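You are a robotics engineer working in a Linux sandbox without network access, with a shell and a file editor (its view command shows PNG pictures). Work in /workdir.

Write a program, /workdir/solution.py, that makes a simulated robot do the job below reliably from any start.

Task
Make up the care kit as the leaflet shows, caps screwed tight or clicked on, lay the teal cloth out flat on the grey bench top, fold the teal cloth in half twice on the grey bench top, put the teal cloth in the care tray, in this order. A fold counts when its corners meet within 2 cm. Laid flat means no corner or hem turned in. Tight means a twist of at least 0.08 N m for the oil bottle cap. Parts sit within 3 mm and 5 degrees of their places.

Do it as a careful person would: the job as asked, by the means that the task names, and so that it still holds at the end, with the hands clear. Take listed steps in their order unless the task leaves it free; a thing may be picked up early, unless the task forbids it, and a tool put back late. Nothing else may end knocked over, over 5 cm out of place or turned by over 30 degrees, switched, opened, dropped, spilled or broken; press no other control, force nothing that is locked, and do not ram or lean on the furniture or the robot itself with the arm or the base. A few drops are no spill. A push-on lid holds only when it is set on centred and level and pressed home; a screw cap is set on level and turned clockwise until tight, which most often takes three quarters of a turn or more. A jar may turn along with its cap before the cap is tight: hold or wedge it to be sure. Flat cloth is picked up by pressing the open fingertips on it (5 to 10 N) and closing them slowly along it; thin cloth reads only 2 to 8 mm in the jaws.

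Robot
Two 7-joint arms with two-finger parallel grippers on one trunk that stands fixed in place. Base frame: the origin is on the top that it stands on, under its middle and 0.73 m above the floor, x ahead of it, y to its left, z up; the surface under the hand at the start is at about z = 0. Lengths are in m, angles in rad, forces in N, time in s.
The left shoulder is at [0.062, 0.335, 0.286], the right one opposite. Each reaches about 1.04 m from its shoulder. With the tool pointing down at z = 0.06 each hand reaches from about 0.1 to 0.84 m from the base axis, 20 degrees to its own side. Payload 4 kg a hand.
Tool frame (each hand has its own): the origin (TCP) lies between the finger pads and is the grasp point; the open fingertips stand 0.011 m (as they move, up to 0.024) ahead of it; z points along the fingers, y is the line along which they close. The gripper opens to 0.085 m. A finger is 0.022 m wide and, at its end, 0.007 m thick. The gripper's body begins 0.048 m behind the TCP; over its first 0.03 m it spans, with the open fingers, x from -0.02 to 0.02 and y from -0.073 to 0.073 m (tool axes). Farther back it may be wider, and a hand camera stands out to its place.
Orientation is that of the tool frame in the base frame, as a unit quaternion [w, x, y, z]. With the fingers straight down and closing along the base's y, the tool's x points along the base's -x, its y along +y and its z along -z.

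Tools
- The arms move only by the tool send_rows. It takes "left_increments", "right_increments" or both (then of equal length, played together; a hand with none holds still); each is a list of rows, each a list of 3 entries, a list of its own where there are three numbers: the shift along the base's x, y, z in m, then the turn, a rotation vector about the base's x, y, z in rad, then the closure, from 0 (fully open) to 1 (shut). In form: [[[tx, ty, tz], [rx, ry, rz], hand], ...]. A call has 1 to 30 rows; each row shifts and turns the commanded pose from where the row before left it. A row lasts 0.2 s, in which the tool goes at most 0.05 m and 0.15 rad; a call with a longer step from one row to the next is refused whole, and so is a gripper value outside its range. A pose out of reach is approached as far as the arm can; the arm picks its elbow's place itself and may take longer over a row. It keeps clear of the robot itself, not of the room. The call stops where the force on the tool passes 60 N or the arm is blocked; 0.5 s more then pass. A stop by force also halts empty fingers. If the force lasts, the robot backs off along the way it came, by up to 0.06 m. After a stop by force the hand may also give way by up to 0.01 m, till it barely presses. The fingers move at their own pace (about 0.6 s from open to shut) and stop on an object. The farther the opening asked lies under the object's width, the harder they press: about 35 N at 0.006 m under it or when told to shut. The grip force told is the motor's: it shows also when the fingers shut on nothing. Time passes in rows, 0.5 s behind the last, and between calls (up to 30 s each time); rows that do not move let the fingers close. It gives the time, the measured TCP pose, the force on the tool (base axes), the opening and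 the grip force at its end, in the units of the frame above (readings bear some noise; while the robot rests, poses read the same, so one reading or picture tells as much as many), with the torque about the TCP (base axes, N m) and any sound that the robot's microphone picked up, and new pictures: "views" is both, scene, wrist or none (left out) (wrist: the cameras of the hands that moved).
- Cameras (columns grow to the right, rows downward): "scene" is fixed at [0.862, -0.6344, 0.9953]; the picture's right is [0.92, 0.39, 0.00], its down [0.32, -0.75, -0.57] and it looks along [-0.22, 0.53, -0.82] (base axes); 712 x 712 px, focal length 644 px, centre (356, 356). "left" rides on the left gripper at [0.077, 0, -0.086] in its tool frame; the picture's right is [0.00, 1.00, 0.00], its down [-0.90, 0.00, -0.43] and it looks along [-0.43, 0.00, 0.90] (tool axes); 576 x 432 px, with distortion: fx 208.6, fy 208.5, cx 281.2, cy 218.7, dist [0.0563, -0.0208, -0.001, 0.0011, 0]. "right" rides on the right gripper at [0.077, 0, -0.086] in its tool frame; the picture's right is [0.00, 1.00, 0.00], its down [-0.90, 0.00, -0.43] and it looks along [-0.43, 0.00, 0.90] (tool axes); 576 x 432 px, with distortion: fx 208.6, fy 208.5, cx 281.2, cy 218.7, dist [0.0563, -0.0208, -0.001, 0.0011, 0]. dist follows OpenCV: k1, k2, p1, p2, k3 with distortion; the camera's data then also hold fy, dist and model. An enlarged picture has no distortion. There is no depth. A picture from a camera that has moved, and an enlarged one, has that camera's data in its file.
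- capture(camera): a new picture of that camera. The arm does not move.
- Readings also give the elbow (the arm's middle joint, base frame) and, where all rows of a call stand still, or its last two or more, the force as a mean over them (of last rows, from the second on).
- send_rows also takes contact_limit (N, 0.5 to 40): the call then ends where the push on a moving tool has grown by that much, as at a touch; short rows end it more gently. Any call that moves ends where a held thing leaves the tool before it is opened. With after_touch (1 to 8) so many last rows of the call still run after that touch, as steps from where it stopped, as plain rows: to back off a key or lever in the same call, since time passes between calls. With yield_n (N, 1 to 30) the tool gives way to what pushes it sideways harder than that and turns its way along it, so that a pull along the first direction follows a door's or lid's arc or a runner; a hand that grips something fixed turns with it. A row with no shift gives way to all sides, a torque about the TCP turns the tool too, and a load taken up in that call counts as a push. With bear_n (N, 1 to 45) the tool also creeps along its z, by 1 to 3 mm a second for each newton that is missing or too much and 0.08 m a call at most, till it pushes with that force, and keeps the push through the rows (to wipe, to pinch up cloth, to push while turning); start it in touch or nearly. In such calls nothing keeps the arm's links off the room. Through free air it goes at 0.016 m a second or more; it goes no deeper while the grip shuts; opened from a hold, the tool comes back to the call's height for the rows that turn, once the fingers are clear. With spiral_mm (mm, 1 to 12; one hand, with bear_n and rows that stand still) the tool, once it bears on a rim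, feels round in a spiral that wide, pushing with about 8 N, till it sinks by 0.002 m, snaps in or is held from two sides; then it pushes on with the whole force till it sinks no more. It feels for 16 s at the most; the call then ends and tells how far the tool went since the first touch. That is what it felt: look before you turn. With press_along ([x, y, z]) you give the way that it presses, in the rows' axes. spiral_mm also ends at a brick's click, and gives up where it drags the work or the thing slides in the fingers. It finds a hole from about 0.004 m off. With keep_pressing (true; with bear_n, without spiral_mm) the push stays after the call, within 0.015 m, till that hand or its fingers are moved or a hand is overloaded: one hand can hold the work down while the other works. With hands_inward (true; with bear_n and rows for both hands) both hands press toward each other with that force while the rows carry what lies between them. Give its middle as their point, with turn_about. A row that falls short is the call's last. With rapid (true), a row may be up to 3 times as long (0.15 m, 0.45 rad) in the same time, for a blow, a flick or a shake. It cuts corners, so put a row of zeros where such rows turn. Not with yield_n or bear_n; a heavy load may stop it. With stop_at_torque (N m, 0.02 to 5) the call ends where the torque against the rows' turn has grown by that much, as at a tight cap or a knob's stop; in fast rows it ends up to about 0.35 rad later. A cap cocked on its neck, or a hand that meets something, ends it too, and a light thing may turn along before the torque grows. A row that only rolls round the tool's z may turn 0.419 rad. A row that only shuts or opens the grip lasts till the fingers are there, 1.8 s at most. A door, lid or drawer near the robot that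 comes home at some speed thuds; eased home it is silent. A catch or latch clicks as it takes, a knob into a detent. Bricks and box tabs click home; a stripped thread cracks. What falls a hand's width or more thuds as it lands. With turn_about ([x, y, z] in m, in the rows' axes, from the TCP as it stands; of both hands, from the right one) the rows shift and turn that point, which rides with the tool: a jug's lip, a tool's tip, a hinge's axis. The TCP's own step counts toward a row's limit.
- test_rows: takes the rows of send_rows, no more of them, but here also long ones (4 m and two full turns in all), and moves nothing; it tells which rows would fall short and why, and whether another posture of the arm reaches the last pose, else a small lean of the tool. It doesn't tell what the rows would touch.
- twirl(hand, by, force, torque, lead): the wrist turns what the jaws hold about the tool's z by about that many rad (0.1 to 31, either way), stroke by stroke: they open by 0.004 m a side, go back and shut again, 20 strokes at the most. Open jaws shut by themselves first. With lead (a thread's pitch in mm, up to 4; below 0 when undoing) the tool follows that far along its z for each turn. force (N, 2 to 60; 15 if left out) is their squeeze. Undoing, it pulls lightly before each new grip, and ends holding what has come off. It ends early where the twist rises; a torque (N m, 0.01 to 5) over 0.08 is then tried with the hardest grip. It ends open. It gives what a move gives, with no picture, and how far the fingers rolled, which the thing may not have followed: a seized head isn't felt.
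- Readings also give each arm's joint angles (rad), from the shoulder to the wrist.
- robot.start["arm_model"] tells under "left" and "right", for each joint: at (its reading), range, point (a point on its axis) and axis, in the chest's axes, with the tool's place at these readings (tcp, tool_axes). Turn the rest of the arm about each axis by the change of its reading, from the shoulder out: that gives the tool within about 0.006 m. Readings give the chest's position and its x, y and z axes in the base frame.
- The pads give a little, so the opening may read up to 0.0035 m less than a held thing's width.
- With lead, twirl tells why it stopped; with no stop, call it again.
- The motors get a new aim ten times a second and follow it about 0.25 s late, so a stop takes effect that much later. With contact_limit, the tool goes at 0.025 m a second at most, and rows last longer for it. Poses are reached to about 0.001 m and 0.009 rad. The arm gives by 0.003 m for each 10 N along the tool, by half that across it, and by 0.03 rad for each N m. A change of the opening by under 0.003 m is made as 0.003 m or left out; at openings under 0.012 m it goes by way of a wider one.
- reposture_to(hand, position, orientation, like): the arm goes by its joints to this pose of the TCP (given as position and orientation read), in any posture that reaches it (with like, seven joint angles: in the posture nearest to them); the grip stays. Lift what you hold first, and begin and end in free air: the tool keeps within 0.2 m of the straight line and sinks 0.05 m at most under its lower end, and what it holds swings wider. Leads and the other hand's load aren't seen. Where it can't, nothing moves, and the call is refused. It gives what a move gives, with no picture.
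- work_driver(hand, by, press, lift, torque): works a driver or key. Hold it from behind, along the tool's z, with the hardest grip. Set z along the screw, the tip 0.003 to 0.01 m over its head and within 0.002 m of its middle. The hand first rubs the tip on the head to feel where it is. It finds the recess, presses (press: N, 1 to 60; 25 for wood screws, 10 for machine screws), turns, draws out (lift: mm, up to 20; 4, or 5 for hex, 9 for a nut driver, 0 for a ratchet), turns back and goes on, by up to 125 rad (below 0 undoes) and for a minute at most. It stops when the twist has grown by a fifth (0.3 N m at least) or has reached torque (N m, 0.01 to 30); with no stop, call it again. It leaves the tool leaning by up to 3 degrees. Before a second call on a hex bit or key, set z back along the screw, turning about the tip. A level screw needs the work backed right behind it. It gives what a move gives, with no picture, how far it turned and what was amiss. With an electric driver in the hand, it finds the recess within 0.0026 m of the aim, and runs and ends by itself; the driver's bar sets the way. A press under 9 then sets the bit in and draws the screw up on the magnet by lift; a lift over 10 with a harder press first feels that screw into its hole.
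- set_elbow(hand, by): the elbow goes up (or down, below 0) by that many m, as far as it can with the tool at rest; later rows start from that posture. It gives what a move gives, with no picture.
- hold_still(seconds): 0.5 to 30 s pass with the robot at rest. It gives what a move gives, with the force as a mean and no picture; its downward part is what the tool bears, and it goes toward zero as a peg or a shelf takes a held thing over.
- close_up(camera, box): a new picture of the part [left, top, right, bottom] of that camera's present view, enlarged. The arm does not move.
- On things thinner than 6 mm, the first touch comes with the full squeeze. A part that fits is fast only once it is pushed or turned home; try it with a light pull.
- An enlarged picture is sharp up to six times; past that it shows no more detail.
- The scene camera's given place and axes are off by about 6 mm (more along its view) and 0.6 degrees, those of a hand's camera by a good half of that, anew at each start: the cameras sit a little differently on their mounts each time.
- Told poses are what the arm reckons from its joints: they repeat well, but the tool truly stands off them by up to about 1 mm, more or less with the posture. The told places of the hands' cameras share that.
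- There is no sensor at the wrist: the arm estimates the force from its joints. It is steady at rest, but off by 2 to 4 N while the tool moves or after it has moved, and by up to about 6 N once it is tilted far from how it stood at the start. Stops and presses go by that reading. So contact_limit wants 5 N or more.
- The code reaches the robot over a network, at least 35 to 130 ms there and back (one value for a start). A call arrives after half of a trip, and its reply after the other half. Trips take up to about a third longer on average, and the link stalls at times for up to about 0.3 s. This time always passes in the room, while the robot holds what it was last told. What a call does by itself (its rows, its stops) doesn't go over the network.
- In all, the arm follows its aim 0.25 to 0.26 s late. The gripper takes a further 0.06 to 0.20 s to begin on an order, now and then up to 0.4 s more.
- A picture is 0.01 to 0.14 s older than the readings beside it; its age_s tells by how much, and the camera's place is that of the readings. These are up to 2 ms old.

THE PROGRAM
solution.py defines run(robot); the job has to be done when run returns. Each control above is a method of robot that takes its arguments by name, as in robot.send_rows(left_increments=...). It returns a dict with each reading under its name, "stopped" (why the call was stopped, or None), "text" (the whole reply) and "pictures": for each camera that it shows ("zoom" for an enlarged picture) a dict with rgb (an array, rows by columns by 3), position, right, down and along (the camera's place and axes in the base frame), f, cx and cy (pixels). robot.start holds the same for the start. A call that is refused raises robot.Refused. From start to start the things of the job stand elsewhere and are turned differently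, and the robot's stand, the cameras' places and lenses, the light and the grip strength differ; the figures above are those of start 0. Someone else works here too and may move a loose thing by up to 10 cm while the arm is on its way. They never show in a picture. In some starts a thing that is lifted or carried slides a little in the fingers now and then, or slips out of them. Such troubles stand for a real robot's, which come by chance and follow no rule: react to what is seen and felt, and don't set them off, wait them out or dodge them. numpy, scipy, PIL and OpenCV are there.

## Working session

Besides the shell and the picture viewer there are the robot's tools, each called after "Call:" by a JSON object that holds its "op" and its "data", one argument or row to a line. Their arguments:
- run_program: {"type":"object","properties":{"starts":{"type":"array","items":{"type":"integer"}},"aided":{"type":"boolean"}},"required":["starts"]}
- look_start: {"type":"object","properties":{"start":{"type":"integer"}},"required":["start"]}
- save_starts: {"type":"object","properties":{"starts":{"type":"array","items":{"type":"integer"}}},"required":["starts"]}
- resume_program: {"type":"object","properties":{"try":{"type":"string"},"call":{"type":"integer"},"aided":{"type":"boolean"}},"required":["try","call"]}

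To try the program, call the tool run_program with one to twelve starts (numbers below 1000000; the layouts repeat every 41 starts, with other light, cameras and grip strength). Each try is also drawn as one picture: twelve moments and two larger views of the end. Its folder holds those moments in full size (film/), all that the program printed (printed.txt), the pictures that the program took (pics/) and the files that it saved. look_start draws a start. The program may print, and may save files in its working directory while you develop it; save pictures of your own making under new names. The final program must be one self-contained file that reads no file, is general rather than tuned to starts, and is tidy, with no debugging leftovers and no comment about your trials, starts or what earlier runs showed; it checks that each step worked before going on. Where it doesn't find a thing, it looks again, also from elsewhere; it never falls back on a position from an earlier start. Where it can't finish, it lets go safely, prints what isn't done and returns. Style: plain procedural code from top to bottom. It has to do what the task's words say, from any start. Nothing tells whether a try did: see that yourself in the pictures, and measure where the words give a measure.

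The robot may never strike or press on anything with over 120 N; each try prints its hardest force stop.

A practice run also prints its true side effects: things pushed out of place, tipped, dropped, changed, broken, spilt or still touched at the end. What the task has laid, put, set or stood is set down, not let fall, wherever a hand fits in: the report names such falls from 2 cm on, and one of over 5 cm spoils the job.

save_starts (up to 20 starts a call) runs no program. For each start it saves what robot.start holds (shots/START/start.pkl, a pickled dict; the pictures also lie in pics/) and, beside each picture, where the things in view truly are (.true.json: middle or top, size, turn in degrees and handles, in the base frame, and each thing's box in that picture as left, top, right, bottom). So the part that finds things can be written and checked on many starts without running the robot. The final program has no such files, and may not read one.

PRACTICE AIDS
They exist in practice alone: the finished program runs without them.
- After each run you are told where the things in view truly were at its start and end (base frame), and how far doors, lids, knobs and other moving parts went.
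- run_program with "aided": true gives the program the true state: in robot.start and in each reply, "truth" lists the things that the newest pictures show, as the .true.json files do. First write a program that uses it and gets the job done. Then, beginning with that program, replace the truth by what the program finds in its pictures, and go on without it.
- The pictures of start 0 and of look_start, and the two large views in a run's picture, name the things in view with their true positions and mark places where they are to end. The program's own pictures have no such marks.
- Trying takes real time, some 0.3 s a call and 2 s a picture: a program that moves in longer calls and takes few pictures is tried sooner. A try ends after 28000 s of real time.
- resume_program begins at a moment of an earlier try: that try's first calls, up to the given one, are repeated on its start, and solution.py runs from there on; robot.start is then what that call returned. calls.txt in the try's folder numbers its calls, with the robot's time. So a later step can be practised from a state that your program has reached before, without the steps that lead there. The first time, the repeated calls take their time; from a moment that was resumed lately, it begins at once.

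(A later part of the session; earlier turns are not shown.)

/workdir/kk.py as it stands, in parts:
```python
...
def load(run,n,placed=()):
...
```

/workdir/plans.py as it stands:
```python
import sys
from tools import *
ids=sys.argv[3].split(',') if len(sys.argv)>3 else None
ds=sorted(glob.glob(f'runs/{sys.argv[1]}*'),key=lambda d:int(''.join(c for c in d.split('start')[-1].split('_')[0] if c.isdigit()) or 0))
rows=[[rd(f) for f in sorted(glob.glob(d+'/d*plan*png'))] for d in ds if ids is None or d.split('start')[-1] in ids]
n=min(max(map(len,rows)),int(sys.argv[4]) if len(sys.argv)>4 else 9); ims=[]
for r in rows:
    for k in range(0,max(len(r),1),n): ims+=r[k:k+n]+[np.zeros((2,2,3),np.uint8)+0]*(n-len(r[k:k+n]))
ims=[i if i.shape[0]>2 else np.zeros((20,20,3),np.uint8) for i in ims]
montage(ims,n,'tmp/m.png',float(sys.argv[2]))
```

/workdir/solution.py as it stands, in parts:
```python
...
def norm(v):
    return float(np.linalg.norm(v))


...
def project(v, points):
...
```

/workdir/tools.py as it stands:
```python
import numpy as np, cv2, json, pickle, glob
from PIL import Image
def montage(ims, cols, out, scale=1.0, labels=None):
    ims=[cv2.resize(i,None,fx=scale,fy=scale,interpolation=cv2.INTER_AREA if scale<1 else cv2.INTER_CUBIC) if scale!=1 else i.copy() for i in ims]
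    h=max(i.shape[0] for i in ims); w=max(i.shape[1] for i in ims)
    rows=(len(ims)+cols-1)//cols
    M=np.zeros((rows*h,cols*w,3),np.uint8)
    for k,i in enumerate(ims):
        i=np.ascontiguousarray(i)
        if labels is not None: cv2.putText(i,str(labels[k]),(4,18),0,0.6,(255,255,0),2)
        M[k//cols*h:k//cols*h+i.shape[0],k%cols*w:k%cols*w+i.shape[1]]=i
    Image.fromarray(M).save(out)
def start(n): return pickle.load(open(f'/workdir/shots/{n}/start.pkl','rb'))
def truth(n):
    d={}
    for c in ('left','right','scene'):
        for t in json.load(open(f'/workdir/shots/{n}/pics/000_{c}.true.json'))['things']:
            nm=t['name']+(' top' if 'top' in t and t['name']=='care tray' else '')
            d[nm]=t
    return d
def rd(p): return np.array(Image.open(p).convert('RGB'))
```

View /workdir/tmp/m.png

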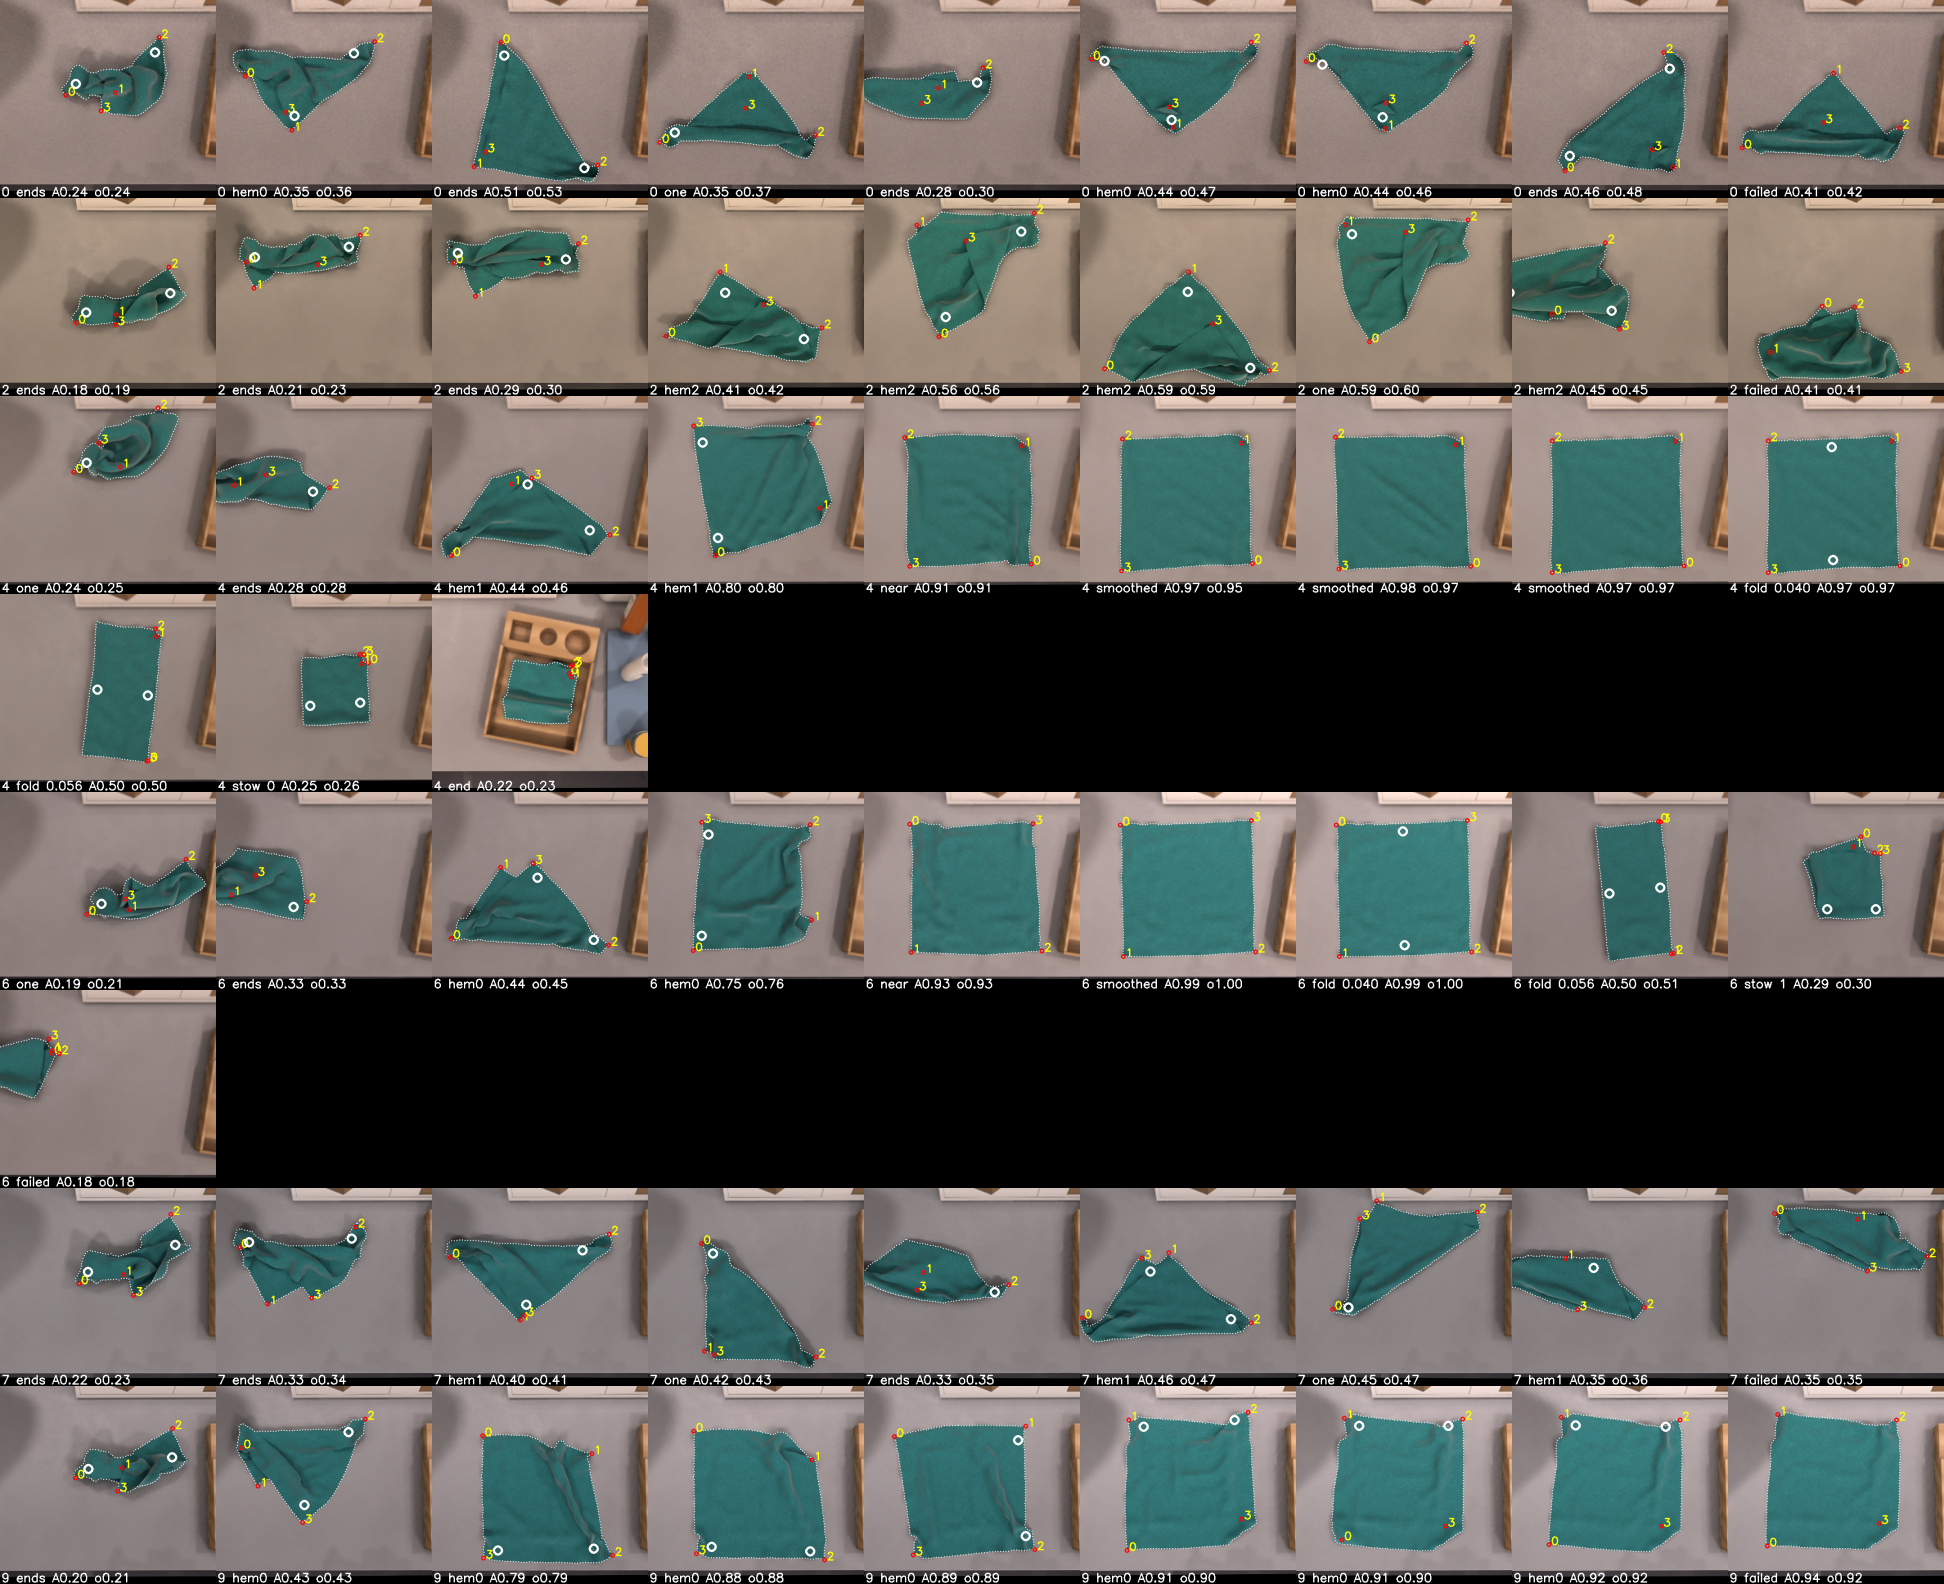

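```bash
cd /workdir && python3 plans.py 022 0.45 11,14,15,12,17,25 && for s in 11 14 15 12 17 25; do echo == $s; grep -E "GAPS|SPAN|NOSTROKE|SMOOTH|SIDES|TRUTH" runs/022_start$s/log.txt | cut -c1-95; done
```

```text
== 11
TRUTH 11 ends A0.21 0.22 0.053 pairs [47.0, 98.0, 113.0, 121.0, 137.0, 231.0] ((0.571 -0.115 0.
GAPS (0.0081 0.0076) (0.052 0.052) 7
SPAN 0.1608 0.31 0.175 [0.8, -3.3, 0.6] [-0.7, 0.1, 1.0]
TRUTH 11 ends A0.26 0.27 0.037 pairs [114.0, 119.0, 120.0, 182.0, 225.0, 240.0] ((0.452 -0.192 
GAPS (0.0084 0.0067) (0.052 0.052) 7
SPAN 0.1639 0.31 0.1748 [1.5, -1.8, 1.5] [-0.7, 2.2, 0.7]
TRUTH 11 hem2 A0.39 0.4 0.033 pairs [132.0, 152.0, 157.0, 228.0, 260.0, 261.0] ((0.662 -0.208 0
GAPS (0.0084 0.0073) (0.056 0.056) 7
SPAN 0.1665 0.3 0.1749 [0.2, -3.6, 0.7] [-0.4, 3.2, -0.5]
TRUTH 11 hem2 A0.41 0.42 0.033 pairs [121.0, 143.0, 186.0, 227.0, 242.0, 242.0] ((0.715 -0.139 
GAPS (0.0067 0.002) (0.056 0.056) 7
SPAN 0.1559 0.3 0.1847 [1.0, -2.8, 1.3] [-0.7, 0.9, -0.7]
TRUTH 11 one A0.41 0.43 0.034 pairs [114.0, 160.0, 197.0, 214.0, 256.0, 265.0] ((0.568 -0.089 0
GAPS (0.0064) (0.052) 7
TRUTH 11 hem2 A0.41 0.41 0.032 pairs [121.0, 133.0, 133.0, 177.0, 243.0, 304.0] ((0.582 -0.289 
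GAPS (0.002 0.0084) (0.056 0.056) 7
SPAN 0.1969 0.3 0.2284 [0.2, -3.5, -0.2] [-1.0, 1.0, 1.4]
TRUTH 11 hem2 A0.39 0.4 0.029 pairs [72.0, 159.0, 168.0, 215.0, 216.0, 275.0] ((0.71 -0.151 0.0
GAPS (0.002 0.0073) (0.056 0.056) 7
SPAN 0.2071 0.3 0.2434 [0.3, -2.7, 0.8] [-0.8, 2.0, -0.1]
TRUTH 11 one A0.39 0.4 0.041 pairs [25.0, 188.0, 211.0, 223.0, 235.0, 279.0] ((0.735 -0.173 0.0
GAPS (0.0081) (0.052) 7
TRUTH 11 failed A0.37 0.38 0.027 pairs [23.0, 148.0, 157.0, 181.0, 186.0, 332.0] ((0.516 -0.338
== 14
TRUTH 14 ends A0.18 0.19 0.061 pairs [53.0, 112.0, 114.0, 147.0, 180.0, 231.0] ((0.635 -0.045 0
GAPS (0.0084 0.0048) (0.052 0.052) 7
SPAN 0.155 0.31 0.1843 [1.3, -2.9, -2.4] [-0.4, 1.5, -0.6]
TRUTH 14 ends A0.32 0.32 0.038 pairs [80.0, 149.0, 176.0, 203.0, 278.0, 286.0] ((0.664 -0.209 0
GAPS (0.0048 0.0068) (0.052 0.052) 7
SPAN 0.1892 0.31 0.195 [0.7, -4.2, -0.3] [0.2, 3.5, -1.2]
TRUTH 14 hem2 A0.34 0.35 0.041 pairs [106.0, 132.0, 169.0, 214.0, 244.0, 263.0] ((0.681 -0.191 
GAPS (0.0028 0.0084) (0.056 0.056) 7
SPAN 0.1682 0.3 0.1911 [0.2, -4.8, 1.3] [-0.5, 2.4, 0.0]
TRUTH 14 one A0.33 0.34 0.035 pairs [110.0, 154.0, 158.0, 204.0, 251.0, 270.0] ((0.713 -0.142 0
GAPS (0.006) (0.052) 7
TRUTH 14 ends A0.26 0.28 0.038 pairs [55.0, 139.0, 190.0, 220.0, 221.0, 271.0] ((0.576 -0.313 0
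GAPS (0.0084 0.006) (0.052 0.052) 7
SPAN 0.1907 0.31 0.1991 [0.4, -2.9, -1.5] [-1.6, 2.5, -0.7]
TRUTH 14 hem2 A0.45 0.45 0.04 pairs [50.0, 170.0, 219.0, 228.0, 252.0, 278.0] ((0.495 -0.186 0.
GAPS (0.002 0.0044) (0.056 0.056) 7
SPAN 0.155 0.3 0.1744 [1.7, -3.8, -1.5] [-0.7, 0.8, -0.4]
TRUTH 14 hem2 A0.47 0.47 0.037 pairs [31.0, 205.0, 234.0, 242.0, 265.0, 265.0] ((0.71 -0.12 0.0
GAPS (0.0024 0.0072) (0.056 0.056) 7
SPAN 0.155 0.3 0.1692 [0.5, -1.8, -0.4] [-1.0, 1.6, -0.2]
TRUTH 14 one A0.49 0.48 0.036 pairs [51.0, 194.0, 200.0, 202.0, 240.0, 244.0] ((0.436 -0.163 0.
GAPS (0.0044) (0.052) 7
TRUTH 14 failed A0.36 0.35 0.045 pairs [36.0, 38.0, 212.0, 220.0, 239.0, 242.0] ((0.536 -0.326 
== 15
TRUTH 15 ends A0.21 0.22 0.062 pairs [65.0, 102.0, 105.0, 120.0, 146.0, 223.0] ((0.546 -0.096 0
GAPS (0.0035 0.0059) (0.052 0.052) 7
SPAN 0.1602 0.31 0.1793 [-0.7, -2.7, -1.7] [0.4, 1.3, -0.3]
TRUTH 15 ends A0.29 0.3 0.046 pairs [87.0, 112.0, 179.0, 191.0, 230.0, 270.0] ((0.675 -0.207 0.
GAPS (0.0033 0.0035) (0.052 0.052) 7
SPAN 0.1694 0.31 0.1915 [0.5, -3.2, 0.0] [-0.5, 2.9, 0.3]
TRUTH 15 hem0 A0.41 0.42 0.028 pairs [92.0, 169.0, 170.0, 244.0, 248.0, 269.0] ((0.471 -0.208 0
GAPS (0.0073 0.0053) (0.04 0.04) 7
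SPAN 0.1876 0.3 0.1948 [-0.3, -3.3, -0.5] [0.9, 3.8, -0.8]
TRUTH 15 hem0 A0.60 0.6 0.023 pairs [80.0, 204.0, 237.0, 240.0, 268.0, 293.0] ((0.453 -0.055 0.
GAPS (0.0068 0.0103) (0.04 0.04) 7
SPAN 0.1658 0.3 0.1634 [0.6, -5.6, -1.8] [-1.2, 4.3, 0.0]
TRUTH 15 hem0 A0.78 0.77 0.027 pairs [181.0, 187.0, 258.0, 268.0, 287.0, 348.0] ((0.401 0.09 0.
GAPS (0.0064 0.0077) (0.04 0.04) 7
TRUTH 15 one A0.27 0.28 0.053 pairs [54.0, 69.0, 94.0, 117.0, 140.0, 194.0] ((0.599 -0.197 0.00
NOSTROKE 4
TRUTH 15 one A0.27 0.28 0.053 pairs [54.0, 69.0, 94.0, 117.0, 140.0, 194.0] ((0.599 -0.197 0.00
NOSTROKE 4
TRUTH 15 one A0.27 0.28 0.053 pairs [54.0, 69.0, 94.0, 117.0, 140.0, 194.0] ((0.599 -0.197 0.00
TRUTH 15 failed A0.27 0.28 0.053 pairs [54.0, 69.0, 94.0, 117.0, 140.0, 194.0] ((0.599 -0.197 0
== 12
NOSTROKE 0
TRUTH 12 one A0.18 0.19 0.064 pairs [50.0, 101.0, 108.0, 132.0, 164.0, 219.0] ((0.537 -0.11 0.0
GAPS (0.004) (0.052) 7
TRUTH 12 ends A0.27 0.26 0.047 pairs [67.0, 79.0, 86.0, 96.0, 157.0, 174.0] ((0.537 -0.333 0.00
GAPS (0.0024 0.0029) (0.052 0.052) 7
SPAN 0.1739 0.31 0.2367 [0.5, -0.9, 1.6] [0.6, 2.4, 0.8]
TRUTH 12 hem0 A0.40 0.41 0.024 pairs [57.0, 185.0, 195.0, 217.0, 237.0, 278.0] ((0.664 -0.235 0
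GAPS (0.0035 0.0011) (0.04 0.04) 7
SPAN 0.2017 0.3 0.2021 [1.1, 2.8, 1.4] [-0.7, -0.6, -0.3]
TRUTH 12 ends A0.27 0.29 0.049 pairs [40.0, 119.0, 125.0, 145.0, 180.0, 214.0] ((0.562 -0.131 0
GAPS (0.0035 0.0059) (0.052 0.052) 7
SPAN 0.1835 0.31 0.2072 [0.1, -1.4, 2.4] [0.4, 2.1, -0.2]
TRUTH 12 one A0.29 0.3 0.036 pairs [45.0, 126.0, 141.0, 181.0, 194.0, 227.0] ((0.472 -0.193 0.0
GAPS (0.0084) (0.052) 7
TRUTH 12 hem0 A0.36 0.36 0.042 pairs [55.0, 79.0, 180.0, 191.0, 196.0, 222.0] ((0.506 -0.329 0.
GAPS (0.0029 0.0044) (0.04 0.04) 7
SPAN 0.1919 0.3 0.2153 [0.1, -2.5, 0.8] [-0.2, 2.1, 0.5]
TRUTH 12 hem0 A0.45 0.45 0.043 pairs [55.0, 104.0, 184.0, 219.0, 222.0, 242.0] ((0.461 -0.174 0
GAPS (0.0024 0.0029) (0.04 0.04) 7
SPAN 0.155 0.3 0.1668 [-0.9, -1.8, 0.4] [1.2, 2.9, 0.7]
TRUTH 12 hem0 A0.48 0.48 0.046 pairs [65.0, 117.0, 160.0, 197.0, 215.0, 228.0] ((0.722 -0.131 0
GAPS (0.002 0.0024) (0.04 0.04) 7
SPAN 0.187 0.3 0.1891 [0.1, -2.5, 0.1] [-0.7, 2.9, 0.4]
TRUTH 12 failed A0.50 0.5 0.033 pairs [71.0, 116.0, 200.0, 222.0, 233.0, 243.0] ((0.492 -0.186 
== 17
TRUTH 17 ends A0.20 0.21 0.068 pairs [71.0, 99.0, 121.0, 124.0, 187.0, 240.0] ((0.566 -0.107 0.
GAPS (0.0032 0.0095) (0.052 0.052) 7
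SPAN 0.155 0.31 0.2409 [-1.1, -4.2, -0.9] [0.4, 3.6, -0.1]
TRUTH 17 hem2 A0.33 0.33 0.043 pairs [46.0, 149.0, 171.0, 209.0, 251.0, 292.0] ((0.492 -0.202 0
GAPS (0.0027 0.002) (0.056 0.056) 7
SPAN 0.155 0.3 0.2097 [0.5, -2.0, 0.7] [-0.4, 2.9, 0.6]
TRUTH 17 hem2 A0.75 0.74 0.027 pairs [149.0, 244.0, 280.0, 284.0, 332.0, 334.0] ((0.444 -0.146 
GAPS (0.002 0.0) (0.056 0.056) 7
TRUTH 17 hem2 A0.76 0.76 0.025 pairs [153.0, 249.0, 275.0, 281.0, 333.0, 336.0] ((0.447 -0.144 
GAPS (0.002 0.0015) (0.064 0.064) 7
SPAN 0.1626 0.1738 0.1736 [-0.8, -1.8, -0.4] [0.6, 2.3, 0.7]
TRUTH 17 hem2 A0.88 0.88 0.021 pairs [224.0, 275.0, 275.0, 284.0, 363.0, 384.0] ((0.367 -0.18 0
GAPS (0.0015 0.002) (0.056 0.056) 7
SPAN 0.1731 0.185 0.1857 [0.1, -1.3, 0.8] [0.9, 1.4, 0.6]
TRUTH 17 hem2 A0.92 0.92 0.016 pairs [243.0, 253.0, 265.0, 286.0, 342.0, 395.0] ((0.456 -0.172 
GAPS (0.002 0.0015) (0.056 0.056) 7
TRUTH 17 hem2 A0.89 0.88 0.02 pairs [252.0, 255.0, 257.0, 271.0, 343.0, 388.0] ((0.384 -0.157 0
GAPS (0.002 0.002) (0.056 0.056) 7
SPAN 0.1689 0.185 0.1858 [-0.6, -1.7, -0.3] [-0.1, 2.2, 1.4]
TRUTH 17 near A0.89 0.89 0.028 pairs [252.0, 257.0, 263.0, 270.0, 343.0, 391.0] ((0.618 -0.194 
SMOOTH 0.0715
TRUTH 17 smoothed A0.96 0.95 0.02 pairs [266.0, 272.0, 274.0, 278.0, 371.0, 399.0] ((0.633 -0.1
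SMOOTH 0.0423
TRUTH 17 smoothed A0.99 0.98 0.02 pairs [273.0, 276.0, 286.0, 289.0, 392.0, 402.0] ((0.644 -0.1
SMOOTH 0.0199
TRUTH 17 smoothed A0.98 0.97 0.02 pairs [280.0, 280.0, 290.0, 293.0, 385.0, 421.0] ((0.649 -0.1
TRUTH 17 fold 0.040 A0.98 0.97 0.02 pairs [280.0, 280.0, 290.0, 293.0, 385.0, 421.0] ((0.649 -0
GAPS (0.002 0.002) (0.04 0.04) 7
SIDES [[0.6872, 0.0866, 0.0], [0.3935, 0.0463, 0.0], [0.4117, -0.0964, 0.0], [0.7026, -0.0592, 
TRUTH 17 fold 0.070 A0.50 0.51 0.015 pairs [11.0, 48.0, 264.0, 269.0, 294.0, 297.0] ((0.394 0.0
GAPS (0.0027 0.0027) (0.07 0.07) 8
TRUTH 17 fold 0.084 A0.48 0.49 0.018 pairs [12.0, 45.0, 253.0, 262.0, 283.0, 291.0] ((0.393 0.0
GAPS (0.0095 0.0053) (0.084 0.084) 10
SIDES [[0.6252, 0.0791, 0.0], [0.4722, 0.068, 0.0], [0.4875, -0.0865, 0.0], [0.6344, -0.0669, 0
TRUTH 17 stow 0 A0.26 0.27 0.02 pairs [10.0, 14.0, 15.0, 15.0, 16.0, 16.0] ((0.474 0.066 0.007)
GAPS (0.0065 0.012) (0.064 0.064) 10
TRUTH 17 end A0.18 0.19 0.043 pairs [11.0, 13.0, 14.0, 14.0, 16.0, 21.0] ((0.462 0.353 0.021) (
== 25
TRUTH 25 ends A0.22 0.23 0.054 pairs [77.0, 104.0, 116.0, 122.0, 155.0, 235.0] ((0.602 -0.055 0
GAPS (0.0029 0.0088) (0.052 0.052) 7
SPAN 0.1729 0.31 0.1974 [2.6, -3.2, -1.8] [-0.3, 1.8, 2.7]
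TRUTH 25 ends A0.31 0.32 0.036 pairs [94.0, 110.0, 172.0, 212.0, 256.0, 265.0] ((0.471 -0.223 0
GAPS (0.004 0.0035) (0.052 0.052) 7
SPAN 0.189 0.31 0.1945 [0.8, -4.2, -1.3] [-0.9, 3.0, 0.4]
TRUTH 25 one A0.31 0.31 0.033 pairs [91.0, 101.0, 155.0, 197.0, 240.0, 258.0] ((0.459 -0.195 0.
GAPS (0.0033) (0.052) 7
TRUTH 25 ends A0.25 0.25 0.035 pairs [68.0, 107.0, 124.0, 174.0, 227.0, 294.0] ((0.529 -0.334 0
GAPS (0.0103 0.004) (0.052 0.052) 7
SPAN 0.2141 0.31 0.2312 [3.8, -3.8, 1.5] [0.3, 1.9, 1.1]
TRUTH 25 hem1 A0.44 0.44 0.028 pairs [111.0, 121.0, 153.0, 213.0, 261.0, 297.0] ((0.649 -0.204 
GAPS (0.002 0.002) (0.052 0.052) 7
SPAN 0.1776 0.3 0.1903 [1.0, -4.0, 0.4] [-0.6, 1.2, 1.3]
TRUTH 25 near A0.94 0.93 0.017 pairs [245.0, 271.0, 287.0, 288.0, 365.0, 405.0] ((0.634 -0.209 
SMOOTH 0.0417
TRUTH 25 smoothed A0.99 0.98 0.012 pairs [272.0, 280.0, 290.0, 291.0, 394.0, 406.0] ((0.65 -0.2
SMOOTH 0.0132
TRUTH 25 smoothed A0.98 0.97 0.012 pairs [273.0, 278.0, 288.0, 289.0, 398.0, 399.0] ((0.653 -0.
SMOOTH 0.0109
TRUTH 25 smoothed A1.00 0.99 0.012 pairs [279.0, 280.0, 290.0, 292.0, 397.0, 409.0] ((0.658 -0.
TRUTH 25 fold 0.040 A1.00 0.99 0.012 pairs [279.0, 280.0, 290.0, 292.0, 397.0, 409.0] ((0.658 -
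GAPS (0.002 0.002) (0.04 0.04) 7
SIDES [[0.4077, 0.0896, 0.0], [0.3931, -0.0574, 0.0], [0.6874, -0.0849, 0.0], [0.7019, 0.0606, 
TRUTH 25 fold 0.070 A0.51 0.5 0.015 pairs [2.0, 8.0, 285.0, 287.0, 289.0, 291.0] ((0.7 0.058 0.
GAPS (0.0033 0.0029) (0.07 0.07) 8
TRUTH 25 fold 0.084 A0.47 0.48 0.023 pairs [8.0, 8.0, 267.0, 274.0, 275.0, 281.0] ((0.695 0.05 
GAPS (0.0033 0.0033) (0.084 0.084) 10
NOSTROKE 0
TRUTH 25 failed A0.43 0.44 0.035 pairs [8.0, 8.0, 257.0, 263.0, 265.0, 271.0] ((0.695 0.036 0.0
```

View /workdir/tmp/m.png

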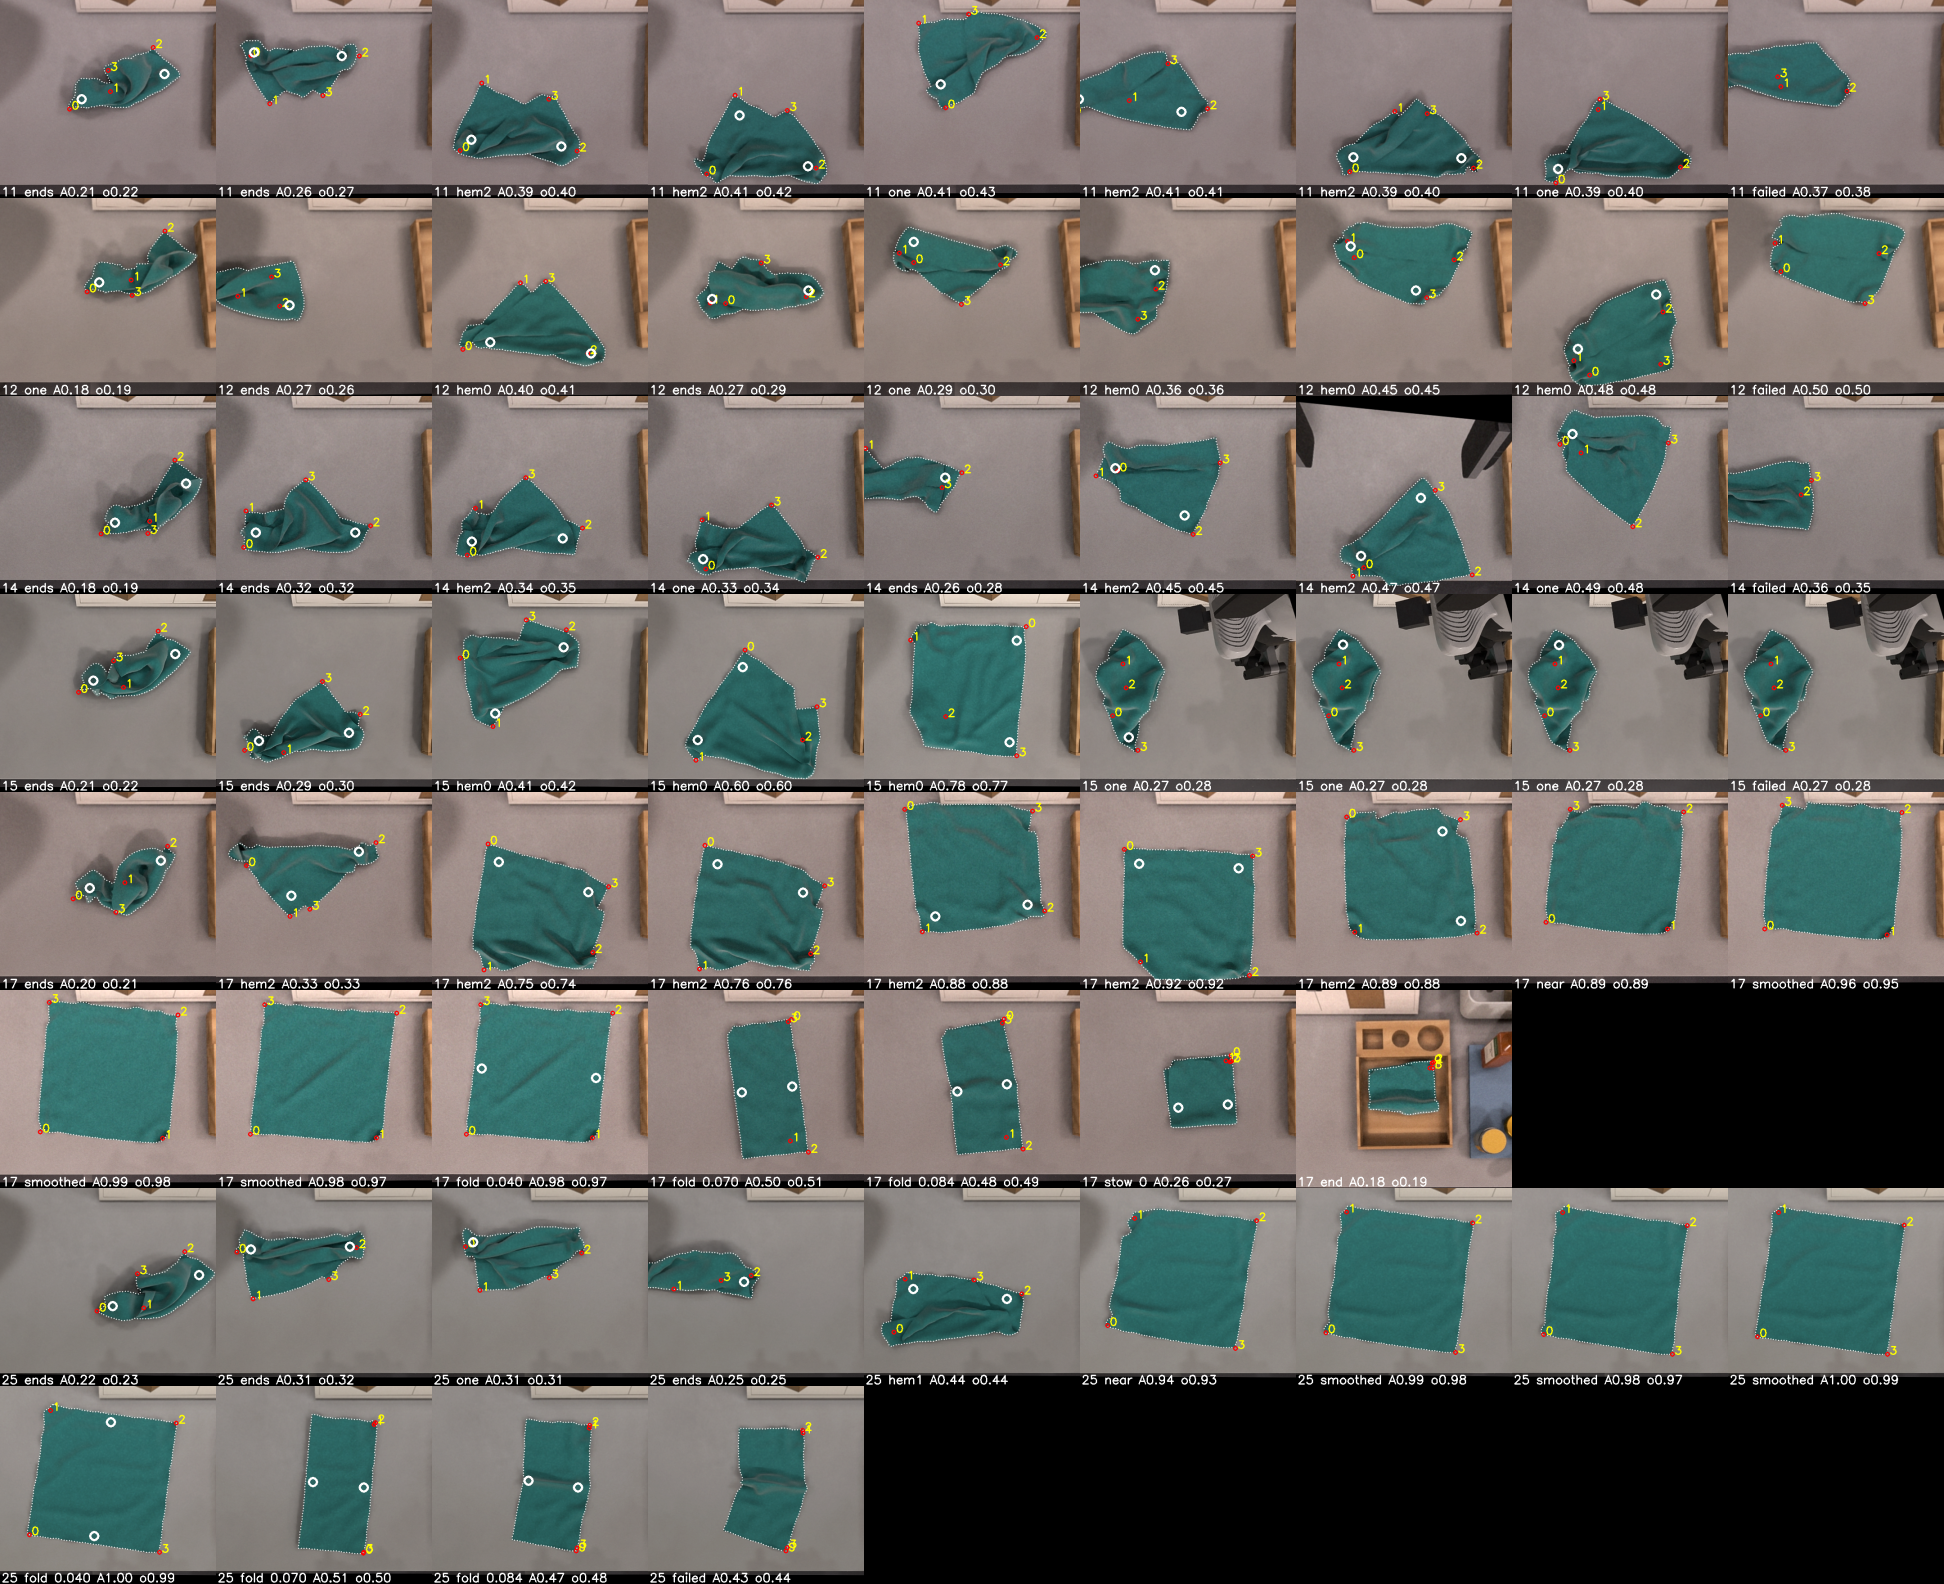

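```bash
cd /workdir
cat vs.py; grep -n "snap" runs/022_start9/log.txt | tail -12; grep -n "snap" runs/022_start4/log.txt | tail -16; grep -n snap runs/022_start6/log.txt | tail -14; ls runs/022_start9 | head -50; which gcc cc g++ clang; python3 -c "import numba" ; python3 -c "import mujoco"
```

```text
import sys
from tools import *
fs=sorted(glob.glob('runs/%s*/v*.png'%sys.argv[1]))
if len(sys.argv)>4: fs=[f for f in fs if int(f[-7:-4]) in eval(sys.argv[4])]
ims=[rd(f) for f in fs]
ims=[cv2.resize(i,(435,435)) if i.shape[0]==712 else i for i in ims]
ims=[np.clip(i*(110/max(np.median(i),40))**0.7,0,255).astype(np.uint8) for i in ims]
montage(ims,int(sys.argv[2]),'tmp/m.png',float(sys.argv[3]),[f[-7:-4] for f in fs])
64:  snap 13 scene
69:  snap 14 left
78:  snap 15 scene
83:  snap 16 left
93:  snap 17 scene
98:  snap 18 left
113:  snap 19 scene
118:  snap 20 left
133:  snap 21 scene
138:  snap 22 left
151:  snap 23 scene
157:  snap 24 left
67:  snap 13 left
77:  snap 14 scene
82:  snap 15 left
91:  snap 16 left
99:  snap 17 left
107:  snap 18 left
117:  snap 19 scene
122:  snap 20 left
124:  snap 21 left
132:  snap 22 scene
137:  snap 23 left
139:  snap 24 left
145:  snap 25 scene
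148:  snap 26 scene
153:  snap 27 left
155:  snap 28 left
48:  snap 11 left
64:  snap 12 scene
69:  snap 13 left
78:  snap 14 scene
83:  snap 15 left
92:  snap 16 left
106:  snap 17 scene
111:  snap 18 left
113:  snap 19 left
121:  snap 20 scene
126:  snap 21 left
128:  snap 22 left
134:  snap 23 scene
141:  snap 24 left
calls.txt
d008_01_plan.png
d010_02_plan.png
d012_03_plan.png
d014_04_plan.png
d016_05_plan.png
d018_06_plan.png
d020_07_plan.png
d022_08_plan.png
d024_09_plan.png
film
film.png
log.txt
pics
printed.txt
solution.py
v001.pkl
v001.png
v002.pkl
v002.png
v003.pkl
v003.png
v004.pkl
v004.png
v005.pkl
v005.png
v006.pkl
v006.png
v007.pkl
v007.png
v008.pkl
v008.png
v009.pkl
v009.png
v010.pkl
v010.png
v011.pkl
v011.png
v012.pkl
v012.png
v013.pkl
v013.png
v014.pkl
v014.png
v015.pkl
v015.png
v016.pkl
v016.png
v017.pkl
v017.pngwhich: no gcc in (/usr/local/sbin:/usr/local/bin:/usr/sbin:/usr/bin:/sbin:/bin)
which: no cc in (/usr/local/sbin:/usr/local/bin:/usr/sbin:/usr/bin:/sbin:/bin)
which: no g++ in (/usr/local/sbin:/usr/local/bin:/usr/sbin:/usr/bin:/sbin:/bin)
which: no clang in (/usr/local/sbin:/usr/local/bin:/usr/sbin:/usr/bin:/sbin:/bin)
Traceback (most recent call last):
  File "<string>", line 1, in <module>
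    import numba
ModuleNotFoundError: No module named 'numba'
```

```bash
cd /workdir && cat tools.py | head -30; cat > tmp/z.py <<'E'
import sys; sys.path.insert(0,'.')
from tools import *
import pickle
import solution as s
def crop(run,k,corner,half=0.07,size=400):
    v=pickle.load(open('runs/%s/v%03d.pkl'%(run,k),'rb')); v['rgb']=rd('runs/%s/v%03d.png'%(run,k))
    p=np.array(v['truth']['teal cloth']['own_corners'][corner]); u=s.project(v,p); r=half*v['f']/np.linalg.norm(p-v['p'])
    M=np.array([[2*r/size,0,u[0]-r],[0,2*r/size,u[1]-r]])
    im=cv2.warpAffine(v['rgb'],M,(size,size),flags=cv2.WARP_INVERSE_MAP|cv2.INTER_CUBIC)
    im=np.clip(im*(110/max(np.median(im),30)),0,255).astype(np.uint8); cv2.circle(im,(size//2,size//2),3,(255,0,0),-1)
    return im
if __name__=='__main__':
    L=[('022_start9',k,3) for k in (16,18,19,20,21,22,23,24)]+[('022_start4',k,1) for k in (15,18,19,21,22,24,28)]
    montage([crop(*l) for l in L],5,'tmp/m.png',0.9,[str(l[1]) for l in L])
E
python3 tmp/z.py
```

```text
import numpy as np, cv2, json, pickle, glob
from PIL import Image
def montage(ims, cols, out, scale=1.0, labels=None):
    ims=[cv2.resize(i,None,fx=scale,fy=scale,interpolation=cv2.INTER_AREA if scale<1 else cv2.INTER_CUBIC) if scale!=1 else i.copy() for i in ims]
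    h=max(i.shape[0] for i in ims); w=max(i.shape[1] for i in ims)
    rows=(len(ims)+cols-1)//cols
    M=np.zeros((rows*h,cols*w,3),np.uint8)
    for k,i in enumerate(ims):
        i=np.ascontiguousarray(i)
        if labels is not None: cv2.putText(i,str(labels[k]),(4,18),0,0.6,(255,255,0),2)
        M[k//cols*h:k//cols*h+i.shape[0],k%cols*w:k%cols*w+i.shape[1]]=i
    Image.fromarray(M).save(out)
def start(n): return pickle.load(open(f'/workdir/shots/{n}/start.pkl','rb'))
def truth(n):
    d={}
    for c in ('left','right','scene'):
        for t in json.load(open(f'/workdir/shots/{n}/pics/000_{c}.true.json'))['things']:
            nm=t['name']+(' top' if 'top' in t and t['name']=='care tray' else '')
            d[nm]=t
    return d
def rd(p): return np.array(Image.open(p).convert('RGB'))
```

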